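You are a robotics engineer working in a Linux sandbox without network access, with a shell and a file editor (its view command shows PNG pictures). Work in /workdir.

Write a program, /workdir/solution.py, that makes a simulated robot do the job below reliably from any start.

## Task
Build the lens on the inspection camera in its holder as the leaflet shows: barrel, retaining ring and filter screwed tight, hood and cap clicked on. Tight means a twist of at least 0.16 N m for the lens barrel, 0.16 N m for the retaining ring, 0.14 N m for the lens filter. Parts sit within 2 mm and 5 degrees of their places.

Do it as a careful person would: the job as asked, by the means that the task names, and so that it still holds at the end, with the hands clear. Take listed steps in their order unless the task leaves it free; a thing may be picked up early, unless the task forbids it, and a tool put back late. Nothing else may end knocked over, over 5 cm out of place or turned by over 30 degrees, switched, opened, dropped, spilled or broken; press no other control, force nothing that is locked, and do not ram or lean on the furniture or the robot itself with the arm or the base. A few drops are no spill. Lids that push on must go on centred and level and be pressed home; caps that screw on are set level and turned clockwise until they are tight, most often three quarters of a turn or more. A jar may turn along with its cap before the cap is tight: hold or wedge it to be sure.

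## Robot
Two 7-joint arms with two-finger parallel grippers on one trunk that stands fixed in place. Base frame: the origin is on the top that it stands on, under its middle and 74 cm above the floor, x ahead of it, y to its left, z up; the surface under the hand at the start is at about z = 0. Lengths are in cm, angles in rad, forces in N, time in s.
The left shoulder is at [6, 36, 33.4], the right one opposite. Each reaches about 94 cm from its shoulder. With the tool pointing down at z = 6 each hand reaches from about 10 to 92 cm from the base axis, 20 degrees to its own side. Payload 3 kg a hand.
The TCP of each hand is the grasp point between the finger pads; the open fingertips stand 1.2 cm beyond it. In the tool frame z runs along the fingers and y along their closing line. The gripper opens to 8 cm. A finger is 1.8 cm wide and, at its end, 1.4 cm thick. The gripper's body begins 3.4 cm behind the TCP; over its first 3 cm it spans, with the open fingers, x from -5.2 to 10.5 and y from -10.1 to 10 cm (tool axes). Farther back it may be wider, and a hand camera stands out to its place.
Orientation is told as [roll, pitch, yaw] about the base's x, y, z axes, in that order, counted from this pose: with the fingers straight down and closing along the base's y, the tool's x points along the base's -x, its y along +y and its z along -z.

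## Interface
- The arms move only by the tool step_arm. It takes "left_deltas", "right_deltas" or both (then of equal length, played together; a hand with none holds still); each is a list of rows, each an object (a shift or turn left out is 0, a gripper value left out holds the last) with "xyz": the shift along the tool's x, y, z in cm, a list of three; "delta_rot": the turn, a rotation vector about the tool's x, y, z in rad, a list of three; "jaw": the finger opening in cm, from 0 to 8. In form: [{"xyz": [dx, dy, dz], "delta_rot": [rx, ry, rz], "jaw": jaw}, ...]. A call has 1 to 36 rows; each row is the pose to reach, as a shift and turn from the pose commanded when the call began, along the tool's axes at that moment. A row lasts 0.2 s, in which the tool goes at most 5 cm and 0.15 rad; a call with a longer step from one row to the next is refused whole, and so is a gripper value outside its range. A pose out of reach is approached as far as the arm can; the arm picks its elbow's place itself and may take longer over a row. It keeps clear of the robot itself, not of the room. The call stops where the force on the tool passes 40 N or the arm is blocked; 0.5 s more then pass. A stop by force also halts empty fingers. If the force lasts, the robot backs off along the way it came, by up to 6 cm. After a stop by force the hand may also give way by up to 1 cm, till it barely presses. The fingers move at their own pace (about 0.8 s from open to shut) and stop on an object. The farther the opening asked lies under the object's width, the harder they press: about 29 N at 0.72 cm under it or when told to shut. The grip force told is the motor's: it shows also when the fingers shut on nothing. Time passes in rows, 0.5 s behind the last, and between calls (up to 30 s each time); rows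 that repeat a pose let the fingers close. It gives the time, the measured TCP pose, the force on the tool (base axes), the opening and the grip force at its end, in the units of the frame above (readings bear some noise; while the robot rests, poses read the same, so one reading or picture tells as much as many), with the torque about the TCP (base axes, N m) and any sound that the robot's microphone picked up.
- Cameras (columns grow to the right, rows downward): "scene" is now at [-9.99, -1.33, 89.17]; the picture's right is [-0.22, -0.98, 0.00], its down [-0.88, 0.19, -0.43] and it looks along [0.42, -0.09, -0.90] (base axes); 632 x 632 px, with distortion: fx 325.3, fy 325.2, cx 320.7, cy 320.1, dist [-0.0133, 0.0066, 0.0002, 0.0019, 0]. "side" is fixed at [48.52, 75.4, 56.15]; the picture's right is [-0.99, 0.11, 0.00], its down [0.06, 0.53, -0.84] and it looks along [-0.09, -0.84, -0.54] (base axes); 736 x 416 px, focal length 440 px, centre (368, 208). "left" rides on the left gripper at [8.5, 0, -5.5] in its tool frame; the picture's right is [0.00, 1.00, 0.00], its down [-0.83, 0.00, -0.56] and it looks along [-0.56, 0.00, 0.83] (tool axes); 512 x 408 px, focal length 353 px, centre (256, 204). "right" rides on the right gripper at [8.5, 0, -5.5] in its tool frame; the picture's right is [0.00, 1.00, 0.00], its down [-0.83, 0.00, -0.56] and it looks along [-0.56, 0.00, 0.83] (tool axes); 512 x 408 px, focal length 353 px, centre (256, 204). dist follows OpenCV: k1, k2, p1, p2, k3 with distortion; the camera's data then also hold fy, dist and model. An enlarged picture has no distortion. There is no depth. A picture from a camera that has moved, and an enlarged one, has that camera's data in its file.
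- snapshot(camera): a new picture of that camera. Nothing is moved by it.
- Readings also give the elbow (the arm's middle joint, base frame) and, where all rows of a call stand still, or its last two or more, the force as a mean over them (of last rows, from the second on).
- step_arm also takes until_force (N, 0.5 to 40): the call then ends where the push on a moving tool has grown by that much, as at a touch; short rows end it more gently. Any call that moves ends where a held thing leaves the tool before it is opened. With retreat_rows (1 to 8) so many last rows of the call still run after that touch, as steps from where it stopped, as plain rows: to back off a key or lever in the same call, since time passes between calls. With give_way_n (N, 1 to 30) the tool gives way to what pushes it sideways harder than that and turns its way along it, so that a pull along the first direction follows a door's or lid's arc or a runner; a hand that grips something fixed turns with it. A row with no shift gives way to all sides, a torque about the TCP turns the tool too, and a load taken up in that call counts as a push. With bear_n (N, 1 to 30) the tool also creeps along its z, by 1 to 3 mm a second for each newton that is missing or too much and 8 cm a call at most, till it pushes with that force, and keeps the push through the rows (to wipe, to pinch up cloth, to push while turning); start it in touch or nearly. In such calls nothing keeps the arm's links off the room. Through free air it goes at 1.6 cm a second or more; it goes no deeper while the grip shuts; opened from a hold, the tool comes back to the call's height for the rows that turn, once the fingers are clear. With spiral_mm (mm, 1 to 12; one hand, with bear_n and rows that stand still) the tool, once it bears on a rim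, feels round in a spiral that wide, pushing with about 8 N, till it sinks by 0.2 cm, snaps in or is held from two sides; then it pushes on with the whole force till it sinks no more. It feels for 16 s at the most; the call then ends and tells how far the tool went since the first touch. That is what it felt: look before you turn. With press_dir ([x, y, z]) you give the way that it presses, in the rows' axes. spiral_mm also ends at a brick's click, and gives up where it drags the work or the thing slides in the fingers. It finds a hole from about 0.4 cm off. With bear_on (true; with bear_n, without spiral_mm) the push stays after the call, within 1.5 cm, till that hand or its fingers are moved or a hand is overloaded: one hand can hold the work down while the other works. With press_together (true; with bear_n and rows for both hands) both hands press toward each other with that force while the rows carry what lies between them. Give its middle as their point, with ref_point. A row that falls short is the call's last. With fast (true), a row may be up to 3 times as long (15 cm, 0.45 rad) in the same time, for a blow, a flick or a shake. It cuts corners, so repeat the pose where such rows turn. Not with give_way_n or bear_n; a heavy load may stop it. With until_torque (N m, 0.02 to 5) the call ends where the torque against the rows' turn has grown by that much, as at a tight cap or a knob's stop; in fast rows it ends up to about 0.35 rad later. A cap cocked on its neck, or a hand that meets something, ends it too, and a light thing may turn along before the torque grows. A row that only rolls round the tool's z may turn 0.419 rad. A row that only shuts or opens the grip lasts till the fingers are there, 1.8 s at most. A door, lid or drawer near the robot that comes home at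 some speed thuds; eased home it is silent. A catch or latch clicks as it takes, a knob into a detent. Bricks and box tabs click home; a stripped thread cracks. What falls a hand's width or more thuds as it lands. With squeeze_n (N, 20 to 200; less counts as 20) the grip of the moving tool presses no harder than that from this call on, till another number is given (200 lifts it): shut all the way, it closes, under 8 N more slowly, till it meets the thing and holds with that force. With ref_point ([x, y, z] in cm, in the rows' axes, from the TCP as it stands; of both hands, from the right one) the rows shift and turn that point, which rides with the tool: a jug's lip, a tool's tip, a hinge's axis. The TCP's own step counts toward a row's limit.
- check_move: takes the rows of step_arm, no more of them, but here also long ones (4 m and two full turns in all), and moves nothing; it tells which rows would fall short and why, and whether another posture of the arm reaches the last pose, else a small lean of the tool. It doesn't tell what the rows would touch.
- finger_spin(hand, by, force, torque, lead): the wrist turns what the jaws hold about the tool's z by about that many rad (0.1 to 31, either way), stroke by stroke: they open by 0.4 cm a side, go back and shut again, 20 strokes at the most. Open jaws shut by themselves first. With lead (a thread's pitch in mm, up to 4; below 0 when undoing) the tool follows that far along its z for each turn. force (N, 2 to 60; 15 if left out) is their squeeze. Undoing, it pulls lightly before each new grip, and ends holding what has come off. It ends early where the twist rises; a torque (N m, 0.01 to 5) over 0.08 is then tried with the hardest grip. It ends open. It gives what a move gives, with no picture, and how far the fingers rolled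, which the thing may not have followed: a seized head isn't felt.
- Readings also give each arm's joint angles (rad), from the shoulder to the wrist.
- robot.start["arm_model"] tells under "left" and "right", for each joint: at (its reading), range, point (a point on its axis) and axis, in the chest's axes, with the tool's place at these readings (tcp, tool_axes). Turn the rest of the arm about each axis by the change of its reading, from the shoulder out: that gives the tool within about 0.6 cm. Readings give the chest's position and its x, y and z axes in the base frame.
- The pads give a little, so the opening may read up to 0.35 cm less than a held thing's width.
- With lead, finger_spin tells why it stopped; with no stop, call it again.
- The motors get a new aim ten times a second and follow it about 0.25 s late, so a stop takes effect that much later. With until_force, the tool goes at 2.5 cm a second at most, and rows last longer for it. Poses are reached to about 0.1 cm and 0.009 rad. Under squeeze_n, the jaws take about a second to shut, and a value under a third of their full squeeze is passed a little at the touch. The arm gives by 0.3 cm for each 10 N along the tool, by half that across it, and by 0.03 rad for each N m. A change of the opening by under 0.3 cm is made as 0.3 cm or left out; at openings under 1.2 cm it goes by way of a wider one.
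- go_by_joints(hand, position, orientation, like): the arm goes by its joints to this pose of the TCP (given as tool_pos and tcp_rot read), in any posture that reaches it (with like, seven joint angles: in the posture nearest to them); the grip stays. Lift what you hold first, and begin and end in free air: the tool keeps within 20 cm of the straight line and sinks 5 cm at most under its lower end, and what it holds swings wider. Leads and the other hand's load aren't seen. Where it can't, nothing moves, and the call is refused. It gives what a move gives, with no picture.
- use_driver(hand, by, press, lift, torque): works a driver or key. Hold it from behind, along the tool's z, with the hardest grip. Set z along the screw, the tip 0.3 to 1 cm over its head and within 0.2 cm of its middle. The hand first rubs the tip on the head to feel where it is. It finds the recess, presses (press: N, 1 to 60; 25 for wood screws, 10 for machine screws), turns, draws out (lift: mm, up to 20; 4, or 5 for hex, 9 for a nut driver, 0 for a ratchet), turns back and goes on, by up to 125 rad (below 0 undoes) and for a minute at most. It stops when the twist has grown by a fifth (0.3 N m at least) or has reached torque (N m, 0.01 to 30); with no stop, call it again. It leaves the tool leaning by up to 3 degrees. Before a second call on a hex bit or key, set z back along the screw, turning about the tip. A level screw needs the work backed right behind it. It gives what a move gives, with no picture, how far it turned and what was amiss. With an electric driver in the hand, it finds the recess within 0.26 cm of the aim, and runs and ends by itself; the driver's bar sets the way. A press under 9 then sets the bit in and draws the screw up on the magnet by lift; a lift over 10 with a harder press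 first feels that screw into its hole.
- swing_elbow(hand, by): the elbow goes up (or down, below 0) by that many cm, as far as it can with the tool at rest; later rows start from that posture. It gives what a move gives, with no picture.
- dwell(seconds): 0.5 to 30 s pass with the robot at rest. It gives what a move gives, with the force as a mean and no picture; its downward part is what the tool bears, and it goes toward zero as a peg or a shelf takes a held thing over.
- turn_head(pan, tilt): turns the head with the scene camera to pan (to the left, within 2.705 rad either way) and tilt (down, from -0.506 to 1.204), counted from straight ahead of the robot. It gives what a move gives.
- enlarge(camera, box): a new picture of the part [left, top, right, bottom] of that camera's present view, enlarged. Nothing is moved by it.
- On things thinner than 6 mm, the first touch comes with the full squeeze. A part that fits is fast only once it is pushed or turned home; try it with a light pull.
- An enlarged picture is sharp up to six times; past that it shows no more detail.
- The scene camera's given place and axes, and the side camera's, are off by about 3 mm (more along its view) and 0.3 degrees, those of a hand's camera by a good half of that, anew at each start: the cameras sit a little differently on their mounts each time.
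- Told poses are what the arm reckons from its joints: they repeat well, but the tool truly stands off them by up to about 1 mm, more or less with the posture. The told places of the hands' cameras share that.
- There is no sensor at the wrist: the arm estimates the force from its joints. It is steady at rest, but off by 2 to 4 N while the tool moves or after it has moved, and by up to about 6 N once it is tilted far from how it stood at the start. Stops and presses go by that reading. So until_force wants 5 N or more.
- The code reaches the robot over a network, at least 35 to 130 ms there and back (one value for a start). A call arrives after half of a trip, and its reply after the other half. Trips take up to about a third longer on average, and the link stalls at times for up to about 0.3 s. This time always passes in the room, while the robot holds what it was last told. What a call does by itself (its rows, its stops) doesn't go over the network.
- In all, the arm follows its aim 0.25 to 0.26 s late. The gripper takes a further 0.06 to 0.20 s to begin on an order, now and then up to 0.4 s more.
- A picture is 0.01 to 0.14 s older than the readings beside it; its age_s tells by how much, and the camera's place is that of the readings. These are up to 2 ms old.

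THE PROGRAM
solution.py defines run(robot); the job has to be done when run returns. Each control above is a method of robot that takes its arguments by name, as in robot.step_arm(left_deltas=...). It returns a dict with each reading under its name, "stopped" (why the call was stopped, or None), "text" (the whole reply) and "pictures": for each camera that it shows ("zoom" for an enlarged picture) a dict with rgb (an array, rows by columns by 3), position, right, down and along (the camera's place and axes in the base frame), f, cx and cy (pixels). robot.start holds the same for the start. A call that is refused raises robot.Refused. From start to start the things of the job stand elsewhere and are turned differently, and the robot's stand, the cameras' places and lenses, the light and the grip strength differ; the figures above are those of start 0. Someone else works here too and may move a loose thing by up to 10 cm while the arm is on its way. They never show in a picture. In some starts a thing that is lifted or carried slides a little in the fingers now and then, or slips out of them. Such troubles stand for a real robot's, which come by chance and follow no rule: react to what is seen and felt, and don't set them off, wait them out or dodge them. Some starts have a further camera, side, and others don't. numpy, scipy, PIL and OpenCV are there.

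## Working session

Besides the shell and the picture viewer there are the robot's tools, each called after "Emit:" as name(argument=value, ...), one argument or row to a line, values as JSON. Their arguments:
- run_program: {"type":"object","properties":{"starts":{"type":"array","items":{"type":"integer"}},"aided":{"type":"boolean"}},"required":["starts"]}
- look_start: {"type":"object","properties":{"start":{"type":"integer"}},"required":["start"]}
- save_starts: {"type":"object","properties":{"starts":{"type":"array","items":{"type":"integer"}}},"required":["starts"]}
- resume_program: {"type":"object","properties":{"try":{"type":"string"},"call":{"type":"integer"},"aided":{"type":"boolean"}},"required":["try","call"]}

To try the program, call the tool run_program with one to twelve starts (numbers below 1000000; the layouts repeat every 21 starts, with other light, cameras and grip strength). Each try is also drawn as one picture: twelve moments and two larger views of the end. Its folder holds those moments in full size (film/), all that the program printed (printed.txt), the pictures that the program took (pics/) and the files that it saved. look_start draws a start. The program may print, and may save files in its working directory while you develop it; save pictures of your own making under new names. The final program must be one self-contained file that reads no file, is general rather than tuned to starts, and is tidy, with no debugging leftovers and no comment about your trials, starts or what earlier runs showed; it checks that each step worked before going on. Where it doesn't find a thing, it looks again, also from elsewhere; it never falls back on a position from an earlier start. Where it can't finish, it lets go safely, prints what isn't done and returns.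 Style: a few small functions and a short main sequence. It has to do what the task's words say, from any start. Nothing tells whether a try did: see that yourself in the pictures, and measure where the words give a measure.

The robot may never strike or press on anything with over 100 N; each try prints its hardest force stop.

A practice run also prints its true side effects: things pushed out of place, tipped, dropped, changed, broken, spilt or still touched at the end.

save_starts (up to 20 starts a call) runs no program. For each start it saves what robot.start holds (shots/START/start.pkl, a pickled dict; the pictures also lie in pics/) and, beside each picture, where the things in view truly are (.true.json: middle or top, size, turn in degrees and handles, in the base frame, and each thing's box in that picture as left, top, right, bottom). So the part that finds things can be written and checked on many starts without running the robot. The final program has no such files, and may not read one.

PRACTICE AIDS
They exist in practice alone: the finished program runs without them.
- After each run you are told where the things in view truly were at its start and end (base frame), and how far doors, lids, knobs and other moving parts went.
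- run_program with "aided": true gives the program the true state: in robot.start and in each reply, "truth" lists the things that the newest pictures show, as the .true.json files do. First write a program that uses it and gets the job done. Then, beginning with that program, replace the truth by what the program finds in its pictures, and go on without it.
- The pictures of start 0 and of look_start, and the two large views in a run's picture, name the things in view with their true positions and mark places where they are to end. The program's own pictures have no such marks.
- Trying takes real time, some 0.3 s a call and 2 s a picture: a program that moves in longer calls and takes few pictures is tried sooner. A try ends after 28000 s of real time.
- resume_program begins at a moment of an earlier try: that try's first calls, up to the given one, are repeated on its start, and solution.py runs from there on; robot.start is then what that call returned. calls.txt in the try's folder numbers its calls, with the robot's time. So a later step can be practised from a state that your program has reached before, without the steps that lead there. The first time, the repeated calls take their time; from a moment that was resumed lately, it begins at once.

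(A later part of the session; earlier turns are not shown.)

```bash
cd /workdir; cat src/d_bench.py src/e_arm.py
```

```text
# ---------------------------------------------------------------- the bench

@dataclass
class Block:
    """A box whose edges along its z are rounded; with no width it is a cylinder."""
    middle: np.ndarray
    axes: np.ndarray
    half: tuple
    rounding: float = 0.0

    def distance(self, points):
        x, y, z = np.moveaxis(abs((points - self.middle) @ self.axes) - self.half, -1, 0)
        side = np.hypot(np.maximum(x, 0), np.maximum(y, 0)) + np.minimum(np.maximum(x, y), 0) - self.rounding
        return np.hypot(np.maximum(side, 0), np.maximum(z, 0)) + np.minimum(np.maximum(side, z), 0)


def upright(x, y, yaw, half_x, half_y, top, rounding=0.0):
    return Block(np.array([x, y, 0]), turn(yaw * UP), (half_x, half_y, top), rounding)


def body(part):
    return Block(part.middle, axes_about(part.axis), (0, 0, part.height / 2), part.radius)


def part_balls(part):
    rims = np.repeat([[part.radius, z] for z in (0, part.height / 2, part.height)], 8, 0)
    return np.column_stack([part.foot + revolve(part, rims, np.arange(24) * math.tau / 8), np.zeros(24)])


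def collide(one, other):
    """Whether both parts would have to be in the same place."""
    return any(body(a).distance(b.middle) < 0.7 or body(a).distance(part_balls(b)[:, :3]).min() < -0.7
               for a, b in ((one, other), (other, one)))


BENCH_WIDTH = 120.0
TRAY_FLOOR, TRAY_RIM, RIM_WIDTH = 0.8, 1.7, 1.3
LEAFLET_WIDTH, LEAFLET_LENGTH, LEAFLET_LEAN, LEAFLET_DEPTH = 42.0, 29.7, deg(26.5), 19.3
PIXEL = 0.2                                 # of views from the top


def top_view(z):
    xs, ys = np.arange(-4, 72, PIXEL), np.arange(-76, 76, PIXEL)
    return grid(xs, ys, [z]).reshape(len(xs), len(ys), 3)


def find_limits(pictures):
    """How far the bench's top goes to the right and to the left, from the change of colour at both its edges."""
    xs, shifts, evidence = np.arange(4, 63, 1.0), span(17, 0.25), 0
    for edge in (-BENCH_WIDTH / 2, BENCH_WIDTH / 2):
        points = grid(xs, shifts + edge, [0]).reshape(len(xs), len(shifts), 3)
        steps = np.ma.masked_invalid([p.colours(points + [0, 1, 0]) - p.colours(points - [0, 1, 0]) for p in pictures])
        steps = np.linalg.norm(np.ma.median(np.ma.median(steps, 0), 0).filled(0), axis=1)
        evidence += np.convolve(steps / steps.max(), np.ones(7), "same")
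    return shifts[evidence.argmax()] + np.array([-1, 1]) * (BENCH_WIDTH / 2 - 0.6)


def find_leaflet(pictures):
    """The middle of its lower edge and its heading, from the paper's bright border."""
    up = np.array([math.sin(LEAFLET_LEAN), 0, math.cos(LEAFLET_LEAN)])
    border = [([0, y, 0], -up) for y in np.linspace(-0.47, 0.47, 16) * LEAFLET_WIDTH]
    border += [(s * up + [0, way * LEAFLET_WIDTH / 2, 0], [0, way, 0]) for s in range(1, 16, 2) for way in (1, -1)]
    points, outward = np.moveaxis(np.array(border), 1, 0)
    best, reach = np.array([48.0, 0.0, 0.0]), np.array([16, 28, 0.25])
    for step in (1.0, 0.2):
        poses = best + grid(span(reach[0], step), span(reach[1], step), span(reach[2], step / 20))
        turned = Rotation.from_rotvec(poses[:, 2:] * UP).as_matrix().transpose(0, 2, 1)
        inside, outside = ((points + way * step * outward) @ turned + poses[:, None] * [1, 1, 0] for way in (-1, 1))
        rise = sum(np.nan_to_num(np.clip((p.colours(inside) - p.colours(outside))[..., 0], -0.3, 0.3)) for p in pictures)
        best, reach = poses[rise.sum(1).argmax()], np.array([1.2, 1.2, 0.06])
    return best


def find_trays(pictures, limits):
    """The outer rectangles of the reddish trays."""
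    points = top_view(TRAY_RIM)
    redness = np.fmin.reduce([picture.colours(points) @ [1, -1, 0] for picture in pictures])
    mask = (redness > 0.3) & (limits[0] < points[..., 1]) & (points[..., 1] < limits[1])
    trays = []
    for contour in cv2.findContours(mask.astype(np.uint8), cv2.RETR_EXTERNAL, cv2.CHAIN_APPROX_NONE)[0]:
        if cv2.contourArea(contour) * PIXEL ** 2 > 150:
            rim = points[contour[:, 0, 1], contour[:, 0, 0]]
            middle, size, yaw = cv2.minAreaRect(rim[:, :2].astype(np.float32))
            fit = least_squares(lambda v: upright(*v, 99).distance(rim) + PIXEL / 2,
                                [*middle, deg(yaw), size[0] / 2, size[1] / 2], loss="cauchy", f_scale=0.15)
            trays.append(upright(*fit.x, TRAY_RIM))
    return trays


def find_spots(picture):
    """Places where edges of all directions lie close together."""
    points = top_view(1.5)
    tones = picture.colours(points)
    seen = cv2.erode(np.isfinite(tones[..., 0]).astype(np.uint8), np.ones((7, 7)))
    field = cv2.GaussianBlur(edge_field(np.nan_to_num(tones), 0.7, 0.15) * seen[..., None], (0, 0), 1.8 / PIXEL)
    busy = field[..., 2] - np.hypot(field[..., 0], field[..., 1])
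    peaks = (busy == maximum_filter(busy, 15)) & (busy > 0.06) & (cv2.erode(seen, np.ones((29, 29))) > 0)
    return points[peaks][np.argsort(-busy[peaks])]


def ways_to_rest(part):
    """Yields sets of axes that the part may have, each with how likely that is and whether it is propped up then."""
    yield [UP], 1, False
    if part.tall or part.astray:
        along_x = part.lying(0)
        yield [turn(yaw * UP) @ along_x for yaw in np.radians(range(0, 360, 10))], 1, False
    if part.astray:
        leans = range(78, 103, 6) if part.tall else range(15, 180, 15)
        yield [-UP], 0.95, False
        yield [turn(lean * heading(yaw)) @ UP for lean, yaw in np.radians(grid(leans, range(0, 360, 15)))], 0.8, True


class Bench:
    """What stands where."""

    def __init__(self):
        self.parts = [replace(part) for part in PARTS]
        self.mount, self.built, self.trays = replace(MOUNT), [], []
        self.misses = []                    # parts as they were sought in vain
        self.limits = [-52.0, 52.0]
        self.fixtures = [upright(-3, 0, 0, 0, 0, 16, 8.5), upright(-8, 0, 0, 3, 0, 90, 5.5)]
        for y in (-36, 36):
            self.fixtures += [upright(6, y, 0, 0, 0, 28, 10.1), upright(-1, y, 0, 6, 2, 9, 7.5)]
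        self.leaflet = [upright(90, 0, 0, 48, 200, 27)]

    def learn(self, pictures):
        self.limits = find_limits(pictures)
        self.trays = find_trays(pictures, self.limits)
        x, y, yaw = find_leaflet(pictures)
        axes = turn(yaw * UP) @ turn([0, LEAFLET_LEAN, 0])
        self.leaflet = [Block([x, y, 0] + axes[:, 0] * 6.5, axes, (7, LEAFLET_WIDTH / 2 + 0.5, LEAFLET_LENGTH + 0.5)),
                        upright(x + LEAFLET_DEPTH + 20, 0, 0, 20, 200, 200)]

    def floor(self, points):
        """The points moved onto the mat or the tray under them."""
        points = points * [1, 1, 0]
        within = sum((tray.distance(points) < -RIM_WIDTH / 2 for tray in self.trays), 0 * points[..., 0])
        return points + np.multiply.outer(within * TRAY_FLOOR, UP)

    def at_rest(self, part):
        """The part as it would rest on the mat or the tray under it."""
        return part.resting(self.floor(part.middle), part.settled(part.axis))

    def is_propped(self, part):
        rest = self.at_rest(part)
        return abs(rest.middle[2] - part.middle[2]) > 0.2 or rest.axis @ part.axis < math.cos(deg(4))

    def furniture(self):
        wall, next_bench = upright(0, self.limits[0] - 20, 0, 200, 20, 200), upright(0, self.limits[1] + 22, 0, 200, 20, 12)
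        return [*self.fixtures, *self.leaflet, wall, next_bench]

    def obstacles(self, but=()):
        blocks = self.furniture()
        for tray, way in itertools.product(self.trays, (1, -1)):
            for along in np.eye(3)[:2]:
                middle = tray.middle + tray.axes @ (way * along * tray.half - way * along * RIM_WIDTH / 2)
                blocks.append(Block(middle, tray.axes, np.where(along, RIM_WIDTH / 2, tray.half)))
        if self.mount.foot is not None and self.mount not in but:
            steps = (6.3, 0.8), (4.7, 2.3), (3.6, 5.2), (3, self.lens_height())
            blocks += [upright(*self.mount.foot[:2], 0, 0, 0, top, radius) for radius, top in steps]
        return blocks + [body(part) for part in self.loose() if part.foot is not None and part not in but]

    def clearance(self, balls, but=(), above=0.12):
        """How far balls (x, y, z, radius) stay from everything, as the least over their last axis."""
        points, radii = balls[..., :3], balls[..., 3]
        middle = points.reshape(-1, 3).mean(0)
        near = (np.linalg.norm(points - middle, axis=-1) + radii).max() + 2
        free = np.min([block.distance(points) for block in self.obstacles(but) if block.distance(middle) < near] + [radii + 2], 0)
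        return (np.where(points[..., 2] - radii < self.floor(points)[..., 2] + above, -1, free) - radii).min(-1)

    def loose(self):
        return [part for part in self.parts if part not in self.built]

    def named(self, name):
        return next(part for part in self.parts if part.name == name)

    def lens_height(self):
        return max(part.seat + part.height for part in (self.mount, *self.built))

    def front(self):
        """The part that the next one has to enter or pass over."""
        return [part for part in (self.mount, *self.built) if part.seat + part.height > self.lens_height() - 0.3][-1]

    def near_lens(self, part, reach):
        return part.foot is not None and apart(part.middle, self.mount.foot) < reach

    def in_sight(self, point, eye):
        """Whether a part can lie there and be seen; the leaflet's drawings are no parts."""
        return (min(block.distance(point) for block in self.furniture()) > 0.5
                and self.leaflet[0].distance(np.linspace(point, eye, 30)).min() > 0)

    def guesses(self, part, spot, picture, reach):
        """Yields the part as it best fits the picture around this spot, in each way that it may rest, with a score."""
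        spot, steps = spot * [1, 1, 0], span(reach, 0.15)
        shifts = self.floor(spot + grid(steps, steps, [0])) - spot
        if part is self.mount:
            shifts[:, 2] = part.seat
        for axes, likely, propped in ways_to_rest(part):
            guesses = [part.resting(spot, axis) for axis in axes]
            expected = part if propped and part.foot is not None and apart(part.middle, spot) < 1 else None
            seen, score = recognise(guesses, picture, shifts, expected, **LOOSELY if propped else {})
            if propped and score > 0.15:
                seen, score = polish(seen, score, picture, self.floor(seen.middle)[2])
                prop = min(block.distance(seen.middle) for block in self.obstacles([part]))
                score *= 1 if prop < max(part.radius, part.height / 2) + 0.3 else 0.65
            elif part is not self.mount:
                seen = self.at_rest(seen)
            if part.ends_alike and seen.axis @ (UP + 3 * (UP if part.axis is None else part.axis)) < 0:
                seen = seen.turned(-seen.axis)
            yield seen, score * likely * self.in_sight(seen.middle, picture.position)

    def lose(self, part):
        self.misses.append(replace(part))
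        part.move_to(None)

    def trust(self, seen):
        return 0.5 ** sum(miss.name == seen.name and apart(miss.middle, seen.middle) < 3 for miss in self.misses)

    def assign(self, sightings):
        """Gives each loose part one of the places where something was seen, so that all together fit best."""
        parts, places, best = self.loose(), [], {}
        for part, seen, score in sorted(sightings, key=lambda sighting: -sighting[2]):
            if score > 0.15 and not self.near_lens(seen, 5):
                k = next((k for k, place in enumerate(places) if collide(place, seen)), len(places))
                places[k:k + 1] = places[k:k + 1] or [seen]
                best.setdefault((part, k), (seen, score * self.trust(seen)))
        scores = [[best.get((part, k), (None, 0))[1] for k in range(len(places) + len(parts))] for part in parts]
        for part, k in zip(parts, linear_sum_assignment(scores, maximize=True)[1]):
            if (part, k) in best:
                part.move_to(best[part, k][0])


# ---------------------------------------------------------------- arms

CAMERA_PLACE = np.array([8.5, 0.0, -5.5])
CAMERA_AXES = turn([0, -0.5974, 0]) @ np.array([[0.0, -1.0, 0.0], [1.0, 0.0, 0.0], [0.0, 0.0, 1.0]])
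TIP = 1.2                                   # the fingertips' end beyond the TCP
PALM = 3.4                                  # the gripper's body behind it
SQUEEZE = 25                                # N
ELBOW, WRIST = 2, 4                         # the joints that swing the elbow aside and turn the wrist about the forearm
KINDS = np.array([(ELBOW, 0), (ELBOW, 1.5), (ELBOW, -1.5), (WRIST, 2.6), (WRIST, -2.6), (WRIST, 2), (WRIST, -2)])


def hand_balls(jaw):
    """Points of the hand in the tool's frame, each with the room that it needs."""
    fingers = [(x, way * (jaw / 2 + y * thick), z, 0) for x in (-0.9, 0, 0.9) for y in (0, 0.5, 1) for way in (1, -1)
               for z, thick in ((TIP, 1.4), (0, 1.45), (-1, 1.8), (-2.2, 2.4))]
    body = [(x, y, z, 0.5) for x, z in ((-2.1, -3.8), (2.1, -3.8), (-2.8, -8), (2.8, -8)) for y in np.linspace(-9.8, 9.8, 11)]
    boxes = [(x, y, z, 0.45) for x, front in ((-4.95, -5), (7, -5.8), (10.1, -5.9))
             for y in (-1.8, 0, 1.8) for z in (front, -9.3)]
    return np.array([*fingers, *body, *boxes, (5, 0, -7, 2.2), (0, 7, -13, 3.5), (0, -7, -13, 3.5)])


def placed(balls, poses):
    """The tool's balls at each of these poses."""
    p, R = (np.array(values) for values in zip(*poses))
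    return np.dstack([p[:, None] + balls[:, :3] @ R.transpose(0, 2, 1), np.tile(balls[:, 3], (len(p), 1))])


def line(start, end, step=3.0):
    """Poses after start up to end, on a straight line."""
    (p0, R0), (p, R) = start, end
    w = rotvec(R0.T @ R)
    n = math.ceil(max(np.linalg.norm(p - p0) / step, np.linalg.norm(w) / 0.14, 1))
    return [(p0 + (p - p0) * k / n, R0 @ turn(w * k / n)) for k in range(1, n + 1)]


def divided(postures, step):
    """The postures after the first, with as many between them as keeps each joint's steps so small."""
    return np.concatenate([np.linspace(a, b, math.ceil(abs(b - a).max() / step + 1e-6) + 1)[1:]
                           for a, b in zip(postures, postures[1:])])


def raised(pose, by):
    return pose[0] + by * UP, pose[1]


class Linkage:
    """An arm's kinematics; postures are rows of joint angles, not a number where there is none."""

    def __init__(self, start, name):
        self.side = 1 if name == "left" else -1
        self.model = {key: np.array(value) for key, value in start["arm_model"][name].items()}
        self.chest = np.array(start["chest position"])
        self.shoulder = self.model["point"][0] + self.chest

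    def bearing(self, p):
        return math.atan2(p[1] - self.shoulder[1], p[0] - self.shoulder[0])

    def facing(self, p, twist=0.0):
        """The tool's axes, fingers down, at p; with no twist the camera is on the shoulder's side."""
        return tool_axes(self.bearing(p) + self.side * twist)

    def twist(self, p, R):
        return math.remainder(self.side * (yaw_of(R) - self.bearing(p)), math.tau)

    def chain(self, postures):
        """The joints' places and axes and the tool's poses."""
        turns = (postures - self.model["at"]).T[..., None] * self.model["axis"][:, None]
        turns = Rotation.from_rotvec(turns.reshape(-1, 3)).as_matrix().reshape(7, -1, 3, 3)
        R, t, places, axes = np.tile(np.eye(3), (len(postures), 1, 1)), self.chest, [], []
        for axis, place, step in zip(self.model["axis"], self.model["point"], turns):
            places.append(R @ place + t)
            axes.append(R @ axis)
            R = R @ step
            t = places[-1] - R @ place
        return np.array(places), np.array(axes), R @ self.model["tcp"] + t, R @ self.model["tool_axes"].T

    def poses(self, postures):
        return list(zip(*self.chain(postures)[2:]))

    def solve(self, p, R, postures, fixed=-1):
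        """The postures near these that reach the pose while the fixed joint stays."""
        free = np.arange(7) != np.reshape(fixed, (-1, 1, 1))
        for _ in range(20):
            places, axes, tcp, tool = self.chain(postures)
            error = np.hstack([(p - tcp) / 100, rotvec(R @ tool.transpose(0, 2, 1))])[..., None]
            there = np.linalg.norm(error, axis=1) < 0.002
            if there.all():
                break
            J = np.dstack([np.cross(axes, tcp - places) / 100, axes]).transpose(1, 2, 0) * free
            step = (J.transpose(0, 2, 1) @ np.linalg.solve(J @ J.transpose(0, 2, 1) + 1e-4 * np.eye(6), error))[..., 0]
            step *= ~there / np.maximum(1, 2 * abs(step).max(1, keepdims=True))
            postures = np.clip(postures + step, *(self.model["range"] + [0.04, -0.04]).T)
        return np.where(there, postures, np.nan)

    def postures(self, path):
        """For each kind of posture that can follow the path, its postures along it: the elbow up, or the wrist turned."""
        (p, R), (fixed, wrist) = path[0], KINDS.T
        first, middle = -self.side * self.bearing(p - 21 * R[:, 2]), self.model["range"][6].mean()
        last = (self.side * yaw_of(R) + first - wrist - middle + math.pi) % math.tau + middle - math.pi
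        seeds = np.column_stack(np.broadcast_arrays(first, 0.2, 0, 2.6, wrist, 0.3, last))
        result = self.solve(p, R, seeds, fixed)[:, None]
        for pose in path[1:]:
            result = result[np.isfinite(result[:, -1, 0])]
            if len(result):
                result = np.hstack([result, self.solve(*pose, result[:, -1])[:, None]])
        return result[np.isfinite(result[:, -1, 0])]

    def link_balls(self, postures):
        """Balls that hold the arm from its elbow to the hand."""
        places, axes, tcp, R = self.chain(postures)
        elbow, wrist, forearm, inward, along = places[3], places[4], -self.side * axes[4], -self.side * axes[5], R[..., 2]
        return np.stack([np.column_stack([middle, np.full(len(tcp), radius)]) for middle, radius in (
            (elbow + 5.5 * axes[3], 6), (elbow - 5.5 * axes[3], 6), (wrist - 34 * forearm, 6), (wrist - 25 * forearm, 6),
            (wrist - 14 * forearm + 7 * inward, 5), (wrist + 7.5 * inward, 6), (wrist, 5.7),
            (tcp - 13 * along, 5), (tcp - 19 * along, 5.5), (tcp - 25 * along, 5.5))], 1)

    def own_room(self, postures):
        """How far the wrist and the hand stay from the arm's own shoulder."""
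        (places, axes, *_), balls = self.chain(postures), self.link_balls(postures)[:, 3:]
        return np.min([np.linalg.norm(balls[..., :3] - (places[1] + aside * axes[1])[:, None], axis=-1) - balls[..., 3]
                       for aside in (7, -7)], (0, 2)) - 6


class Arm(Linkage):
    """One arm with its gripper and hand camera."""

    def __init__(self, robot, name, readings):
        super().__init__(robot.start, name)
        self.robot, self.name, self.readings = robot, name, readings
        self.camera_error = np.zeros(6)
        self.mount = None                   # the mount's top by this arm's reckoning
        self.offsets = [np.zeros(3)]
        self.aim = self.pose()
        self.load = None                    # what it holds, posed in the tool's frame
        self.trail = []                     # the postures by which it came
        self.snapped = False                # a part was heard to click on
        self.knocks = 0                     # how often it met something where the way seemed free
        p = self.shoulder * [1, 1, 0] + ([40, 14, 37] if name == "left" else [43, 3, 37])
        self.home = p, self.facing(p)

    def read(self, what):
        return np.array(self.readings[f"{self.name}_{what}"])

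    def pose(self):
        R = Rotation.from_euler("xyz", self.read("tcp_rot")).as_matrix() @ tool_axes(0)
        return self.read("tool_pos") + np.median(self.offsets[-5:], 0), R

    def call(self, control, **arguments):
        try:
            reply = getattr(self.robot, control)(**arguments)
        except self.robot.Refused as refusal:
            raise Trouble(f"a move was refused: {refusal}")
        self.readings.update(reply)
        self.snapped |= "snap" in str(reply.get("heard"))
        return reply

    # -- pictures

    def picture(self, point=None, radius=None):
        """The whole view, or the enlarged surroundings of a point."""
        if point is None:
            told = self.robot.snapshot(camera=self.name)["pictures"][self.name]
        else:
            view = self.view(*self.pose())
            half = np.clip(view.scale(point) * radius, 20, 204) * np.array([512 / 408, 1])
            middle = np.clip(view.project(point), half, [512, 408] - half)
            box = [int(round(v)) for v in (*(middle - half), *(middle + half))]
            told = self.robot.enlarge(camera=self.name, box=box)["pictures"]["zoom"]
        axes = np.stack([told["right"], told["down"], told["along"]], 1)
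        tcp = told["position"] - axes @ CAMERA_AXES.T @ CAMERA_PLACE
        self.offsets.append(tcp - self.read("tool_pos"))
        picture = Picture(np.array(told["position"]), axes, told["f"], (told["cx"], told["cy"]), told["rgb"])
        return picture.corrected(self.camera_error)

    def view(self, p, R):
        """The camera as it would stand at this pose of the tool."""
        return Picture(p + R @ CAMERA_PLACE, R @ CAMERA_AXES, 353.0, (256, 204)).corrected(self.camera_error)

    # -- moves

    def rows(self, path):
        p0, R0 = self.aim
        return [{"xyz": list(R0.T @ (p - p0)), "delta_rot": list(rotvec(R0.T @ R))} for p, R in path]

    def objections(self, path):
        return self.robot.check_move(**{f"{self.name}_deltas": self.rows(path)})["text"]

    def follow(self, path, step=4.5, jaw=None, **options):
        """Goes along a path; returns why it was stopped, if it was."""
        dense = [pose for start, end in zip([self.aim, *path], path) for pose in line(start, end, step)]
        for first in range(0, len(dense), 36):
            part = dense[first:first + 36]
            rows = self.rows(part)
            if jaw is not None:
                rows[0]["jaw"] = jaw
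            stopped = self.call("step_arm", **{f"{self.name}_deltas": rows}, **options)["stopped"]
            self.settle(None if stopped else part[-1])
            if stopped:
                return stopped
        return None

    def settle(self, aim=None):
        """Keeps track of the commanded pose, which the measured one follows only roughly."""
        p, R = self.pose()
        if aim is None or np.linalg.norm(p - aim[0]) > 0.3:
            self.aim = p, R
        else:
            self.aim = aim[0] + 0.3 * (p - aim[0]), turn(0.3 * rotvec(R @ aim[1].T)) @ aim[1]

    def go(self, path, **options):
        """Goes along a path through free air and checks that it arrived."""
        stopped = self.follow(path, **options)
        if stopped or np.linalg.norm(self.pose()[0] - path[-1][0]) > 1:
            raise Trouble(f"the {self.name} hand did not arrive: {stopped or 'out of reach'}")

    def swing(self, postures, goal):
        """Goes by its joints through these postures to the goal, in shorter legs where long ones are refused.
        Returns whether it got there."""
        legs = list(divided(postures, 1.2))
        while legs:
            p, R = self.poses(legs[0][None])[0] if legs[1:] else goal
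            angles = Rotation.from_matrix(R @ tool_axes(0).T).as_euler("xyz")
            try:
                reply = self.call("go_by_joints", hand=self.name, position=list(p), orientation=list(angles), like=list(legs[0]))
            except Trouble:
                log("  refused", p, legs[0])  #dev
                left = legs[0] - self.read("joint angles")
                if abs(left).max() < 0.3:
                    return False
                legs.insert(0, legs[0] - left / 2)
                continue
            self.settle((p, R))
            if "robot's body" in (reply["stopped"] or ""):
                return False
            if reply["stopped"]:
                self.knocks += "held thing" not in reply["stopped"]
                raise Trouble(f"the {self.name} arm was stopped: {reply['stopped']}")
            self.trail = [*self.trail[-7:], legs.pop(0)]
        return True

    def home_in(self, pose):
        """Takes up what the arm fell short of a pose."""
        for _ in range(2):
            miss = (pose[0] - self.pose()[0]) * [1, 1, 0]
            if np.linalg.norm(miss) > 0.05:
                self.go([(self.aim[0] + miss, pose[1])])

    def rise(self, by, **options):
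        self.go([raised(self.aim, by)], step=2, **options)

    def grip(self, jaw, **options):
        self.follow([self.aim], jaw=jaw, **options)

    def open(self):
        if self.read("finger_gap") < 7.8:
            self.grip(8)

    def spin(self, **arguments):
        before = self.aim  #dev
        reply = self.call("finger_spin", hand=self.name, **arguments)
        self.settle()
        log("  spin", reply["fingers rolled"], reply["strokes"], "gap", self.read("finger_gap"), self.pose()[0] - before[0], self.read("tcp_rot")[:2] * 100)  #dev
        return reply

    # -- the load

    def holds(self, fully=False):
        """Whether the fingers' gap fits the load: at its full width, or else also at its narrower end."""
        return self.load.width - (0.4 if fully else 1.1) < self.read("finger_gap") < 2 * self.load.radius + 0.2

    def grasp(self, part):
        """Shuts the fingers on the part, which they swivel on the bench and centre."""
        self.grip(0, squeeze_n=SQUEEZE)
        log("  gap", self.read("finger_gap"), self.read("grasp_force"))  #dev
        p, R = self.pose()
        lever = np.cross(part.axis, UP) @ R[:, 1]
        self.hold(part.swung(UP * (part.axis @ R[:, 1]) * lever / (lever ** 2 + 0.05), p))
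        self.load = self.load.centred()
        if not self.holds():
            raise Trouble(f"the fingers missed the {part.name}")

    def release(self, jaw):
        self.load = None
        self.grip(jaw)

    def hold(self, part):
        """Notes where the part sits in the hand."""
        p, R = self.pose()
        self.load = part.at(R.T @ (part.foot - p), R.T @ part.axis)

    def carried(self):
        p, R = self.pose()
        return self.load.at(p + R @ self.load.foot, R @ self.load.axis)

    def bringing(self, foot, R):
        """The tool's pose with these axes that brings the load's foot there."""
        return foot - R @ self.load.foot, R

    def righted(self, R, axis=UP):
        """The axes nearest to R that give the load this axis."""
        return aligning(R @ self.load.axis, axis) @ R
```

```bash
cd /workdir; cat src/f_plan.py
```

```text
# ---------------------------------------------------------------- planning

FREE_POSTURES = ((-0.2, 0, 2.8, 0, 0.55, 0), (-0.3, 0, 2.3, 0, 1.15, 0))     # from the second joint on; the hand is low, or high


def standing(part):
    return part.axis[2] > 0.7


def end_grasps(part):
    """Yields the tool's poses on a part that rests on an end, each with how awkward it is."""
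    up = part.axis * np.sign(part.axis[2])
    base, frame = part.middle - part.height / 2 * up, aligning(UP, up)
    for yaw, tilt in np.radians(grid(range(0, 360, 10), (0, -32, -25, -18, -10, 10, 20, 33, 42, 48, 52, 57))):
        R = frame @ tool_axes(yaw, tilt)
        if abs(R[2, 1]) < 0.2:
            tips = max(part.grip - 0.15 * (tilt != 0), 0.25) if standing(part) else 0.25
            under_palm = part.height - (PALM - 0.6 - part.radius * abs(math.sin(tilt))) / math.cos(tilt)
            height = max(tips + TIP * math.cos(tilt) + 0.9 * abs(math.sin(tilt)), under_palm)
            back = 0.5 * (tilt > 0.7) * heading(yaw)        # so the pads' lowest corners meet the part's middle
            awkward = (3 + 2 * abs(tilt)) * (tilt != 0) if standing(part) else 2 + 3 * (deg(-30) < tilt < deg(50))
            yield (base + frame @ (height * UP + back), R), awkward
            if tilt == 0 and base[2] + height - TIP < TRAY_RIM < base[2] + part.height - 0.2:
                yield (base * [1, 1, 0] + (TRAY_RIM + TIP + 0.05) * UP, tool_axes(yaw)), awkward + 3.5


def side_grasps(part):
    """The same for a part that lies on its side."""
    level, hand = tool_axes(math.atan2(part.axis[1], part.axis[0])), hand_balls(8)[:, :3]
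    for end, lean, roll, skew in np.radians(grid((0, 180), (-30, -15, 0, 15, 30, 45, 52), (0, -18, 18), (0, -25, 25))):
        R = turn(skew * UP) @ turn(roll * part.axis) @ turn(-lean * np.cross(part.axis, UP)) @ turn(end * UP) @ level
        if part.tall:                                       # a leaning palm has to clear the end
            places = [2.5, part.height / 2, part.height - 2] if abs(lean) < 0.3 else [part.height - 2 if lean > 0 else 2]
        else:
            places = [] if skew else [part.shoulder / 2]
        for along in places:
            p = part.foot + along * part.axis - abs(roll) * 1.5 * R[:, 2]
            stays_down = ((p + hand @ R.T - part.foot) @ part.axis).min() < 1 if part.tall else lean < 0.5
            awkward = 2.95 + (part.height - along) / 4 - 2 * lean + 4 * abs(roll) + 4 * abs(skew) + 2 * stays_down
            yield (p, R), awkward
            if not part.tall:
                yield (p + 0.7 * UP, R), awkward + 2


def grasps(part):
    """A grasp's awkwardness is 0 if it can build the part in, and under 2.5 if it can turn it toward standing."""
    return end_grasps(part) if abs(part.axis[2]) > 0.7 else side_grasps(part)


def setting(arm, place, R):
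    """The pose with these axes that sets the load on the place, and how far it falls where the hand cannot get so low."""
    pose = arm.bringing(arm.load.resting(place, R @ arm.load.axis).foot, R)
    balls = placed(hand_balls(arm.load.jaw), [pose])[0]
    fall = max(0, place[2] + 0.1 - min(balls[:, 2] - balls[:, 3]))
    return raised(pose, fall), fall


def attitudes(arm):
    """The tool's axes that leave the load standing, or tipping onto its foot; else lying, or upside down."""
    load = arm.load
    axes = [turn([0, lean, 0]) @ UP for lean in np.radians([0] if load.tall else [0, 20, -20, 35, -35])]
    holds = [arm.righted(tool_axes(0), axis) for axis in (*axes, load.lying(0), load.lying(math.pi), -UP)]
    return [R for R in holds if R[2, 2] < 0 and setting(arm, np.zeros(3), R)[1] < (0.2 if load.tall else 0.9)]


def withdrawn(pose, by=6):
    """The pose drawn back along the fingers, from where the hand's camera looks at the grasp's place."""
    return raised((pose[0] - by * pose[1][:, 2], pose[1]), by / 4)


class Planner:
    """Finds grasps, places and paths at which the whole arm is clear of the bench and the other arm."""

    def __init__(self, bench, arms):
        self.bench, self.arms = bench, arms
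        self.whim = 0                       # grows with each failed try, and varies the choices

    def hand_room(self, load, poses, jaw, but=(), above=0.12):
        balls = np.r_[hand_balls(jaw), part_balls(load)] if load else hand_balls(jaw)
        return self.bench.clearance(placed(balls, poses), but, above)

    def link_room(self, arm, postures):
        other, balls = self.arms[arm is self.arms[0]], arm.link_balls(postures)
        hand = np.array([(0, 0, -1, 5.5), (0, 7, -6, 5), (0, -7, -6, 5), (8, 0, -7, 4.5), (-3, 0, -7, 4)])
        others = np.r_[other.link_balls(other.read("joint angles")[None])[0], placed(hand, [other.aim])[0]]
        own = np.hstack([balls, placed(hand, arm.poses(postures))])[:, :, None]
        between = np.linalg.norm(own[..., :3] - others[:, :3], axis=-1) - own[..., 3] - others[:, 3]
        shy = 3.7 - 1.3 * min(self.whim, 2)                 # nearer than that, the arm often refuses to go
        return np.min([self.bench.clearance(balls), between.min((1, 2)) - 2, arm.own_room(postures) - shy], 0)

    def postures(self, arm, path):
        """The postures at the path's start from which the arm's links stay clear along it."""
        return [along[0] for along in arm.postures(path) if self.link_room(arm, along).min() > 0]

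    def ladder(self, arm, posture, jaw):
        """Ever higher postures over this one; farther out, or with a straighter wrist, where that is needed."""
        rungs = [posture]
        straighter, fixed, ahead, outward = grid([0, 1], [ELBOW, WRIST], [0, 1], range(0, 12, 2)).T
        for rise in (3, 4, 5, 7, 10):
            seeds = np.tile(rungs[-1], (len(fixed), 1))
            seeds[:, WRIST + 1] *= 1 - 0.7 * straighter
            _, _, (p, *_), R = arm.chain(seeds)
            shifts = outward[:, None] * np.where(ahead[:, None], heading(0), heading(arm.bearing(p)))
            higher = arm.solve(p + rise * UP + shifts, R, seeds, fixed)
            solved = np.isfinite(higher[:, 0])
            if solved.any():
                room = np.minimum(self.hand_room(arm.load, arm.poses(higher[solved]), jaw), self.link_room(arm, higher[solved]))
                rungs.append(higher[solved][np.argmax(np.minimum(room, 1.8) - (outward / 20 + straighter / 2)[solved])])
        return rungs[1:]

    def detours(self, arm, posture, jaw):
        """Postures by which the arm may leave this one: upward, swung aside, and with the hand in free air."""
        rungs, first = self.ladder(arm, posture, jaw), -arm.side * arm.bearing(arm.poses(posture[None])[0][0])
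        free = [np.r_[first + aside, rest] for aside in (0, -0.5, 0.5) for rest in FREE_POSTURES]
        swung = [np.r_[rung[0] + aside, rung[1:]] for rung in rungs[-1:] for aside in (-0.6, 0.6)]
        turned = [np.r_[q[:WRIST], posture[WRIST], 0, posture[-1]] for q in free[::2] if abs(posture[WRIST]) > 1]
        return [*rungs, *free, *swung, *turned]

    def route(self, arm, goal, jaw, height):
        """The postures of a short, clear way to this one, or None. Only near its ends may it be tight or under that height."""
        start = arm.read("joint angles")
        ends = arm.poses(np.array([start, goal]))
        tight, links = self.hand_room(arm.load, ends, jaw), min(0, self.link_room(arm, start[None])[0] - 0.3)
        nodes = [start, goal, *arm.trail, *self.detours(arm, start, jaw), *self.detours(arm, goal, jaw)]

        def clear(a, b):
            postures = divided([nodes[a], nodes[b]], 0.05)
            poses = arm.poses(postures)
            off = np.array([[np.linalg.norm(p - end) for end, _ in ends] for p, _ in poses])
            needed = np.minimum(1.5, (tight + 0.05 * off).min(1)) - 0.15
            room = self.hand_room(arm.load, poses, jaw, above=np.minimum(height, 1 + off.min(1, keepdims=True) / 4))
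            return (room > needed).all() and self.link_room(arm, postures).min() > links

        queue, reached = [(0, 0, [1])], set()
        while queue:
            _, length, way = heapq.heappop(queue)
            if way[0] not in reached and (len(way) == 1 or clear(*way[:2])):
                if way[0] == 0:
                    return [nodes[k] for k in way]
                reached.add(way[0])
                for k, node in enumerate(nodes):
                    longer = length + 0.2 + np.linalg.norm(node - nodes[way[0]])
                    heapq.heappush(queue, (longer + np.linalg.norm(node - start), longer, [k, *way]))
        return None

    def picks(self, part, arms, last_used=None):
        """Ways to take the part, the best first, as (arm, pose, jaw, awkwardness)."""
        centred, awkward = zip(*grasps(part))
        awkward = np.add(awkward, self.bench.is_propped(part))
        choices, width = [], 2 * part.radius
        for jaw, aside, fuss in ((part.jaw, 0, 0), (width + 0.7, 0, 0.7), (8, 3.65 - part.radius, 2), (8, part.radius - 3.65, 2)):
            poses = [(p + aside * R[:, 1], R) for p, R in centred]
            rooms = np.min([self.hand_room(None, [raised(pose, by) for pose in poses], opening, [part])
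                            for by, opening in ((0, width), (0, jaw), (2.5, jaw), (5, jaw))], 0)
            if aside:                                       # the closing fingers shove the part that far
                shoved = [part_balls(part) + [*(aside * R[:, 1] + 0.3 * UP), 0] for _, R in centred]
                rooms = np.minimum(rooms, self.bench.clearance(np.array(shoved), [part], 0))
            for arm, (pose, room, extra) in itertools.product(arms, zip(poses, rooms, awkward)):
                wrist = np.linalg.norm(pose[0] - 21 * pose[1][:, 2] - arm.shoulder)
                if room > 0.03 and 14 < wrist < 78:
                    cost = extra + fuss + 2.5 * max(0, 0.9 - room) + 2 * (room < 0.15) + abs(arm.twist(*pose)) / 5
                    cost += wrist / 40 + (wrist < 33) + 0.2 * (arm is not last_used)
                    cost += self.whim / 3 * math.cos(yaw_of(pose[1]) - 2.4 * self.whim)
                    choices.append((cost, (arm, pose, jaw, extra)))
        return [choice for _, choice in sorted(choices, key=lambda choice: choice[0])]

    def places(self, arm):
        """Free places on the bench at which this arm can take its load from above, the nearest first."""
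        places = self.bench.floor(grid(np.arange(10, 60, 2.0), np.arange(-56, 57, 2.0), [0]))
        room = np.min([block.distance(places + 0.5 * UP) for block in self.bench.obstacles()], 0) - arm.load.radius
        space = np.min([block.distance(places + 6 * UP) for block in self.bench.furniture()], 0)
        reach, from_lens, from_hand = (np.linalg.norm((places - p)[:, :2], axis=1)
                                       for p in (arm.shoulder, self.bench.mount.foot, arm.aim[0]))
        across = arm.side * (arm.shoulder[1] - places[:, 1]) > 0.92 * reach         # there the trunk is in the arm's way
        good = (room > 1.2) & (space > 6) & (29 < reach) & (reach < 62) & (from_lens > 15) & (from_hand > 3) & ~across
        cost = from_hand / 10 - np.minimum(room, 4.5) - np.minimum(places[:, 0], 24) / 5
        cost += self.whim * np.cos(places[:, 1] / 3 + 2.4 * self.whim)
        return places[good][np.argsort(cost[good])]

    def within_reach(self, part, arms=None, awkward=math.inf, among=150):
        """Whether the part can be taken with a grasp less awkward than that."""
        poses = [(arm, pose) for arm, pose, _, extra in self.picks(part, arms or self.arms) if extra < awkward]
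        return any(self.postures(arm, [withdrawn(pose), pose]) for arm, pose in poses[:among])

    def will_be_barred(self, part):
        """Whether the part can be taken now, but not when its turn has come."""
        later = copy.copy(self.bench)
        later.built = later.parts[:later.parts.index(part)]
        return not Planner(later, self.arms).within_reach(part) and self.within_reach(part)

    def rests(self, arm):
        """Yields places for the load where it is better to take, each with the pose that sets it down there."""
        for axes, place in itertools.product(attitudes(arm), self.places(arm)[:120]):
            for twist in np.radians([0, -30, 30, -60, 60, -90, 90, -120, 120, -150, 150, 180]):
                R = turn(UP * (arm.bearing(place) + arm.side * twist - yaw_of(axes))) @ axes
                part, (pose, _) = arm.load.resting(place, arm.load.settled(R @ arm.load.axis)), setting(arm, place, R)
                rooms = (self.hand_room(load, [raised(pose, by), withdrawn(pose)], part.jaw)
                         for load, by in ((None, 0.1), (arm.load, 0.6)))
                if all(room.min() > 0.6 for room in rooms) and self.postures(arm, [pose]):
                    if self.within_reach(part, [arm], 0.1 if standing(part) else 2.5, 30):
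                        yield part, pose
                    elif standing(part):
                        break
```

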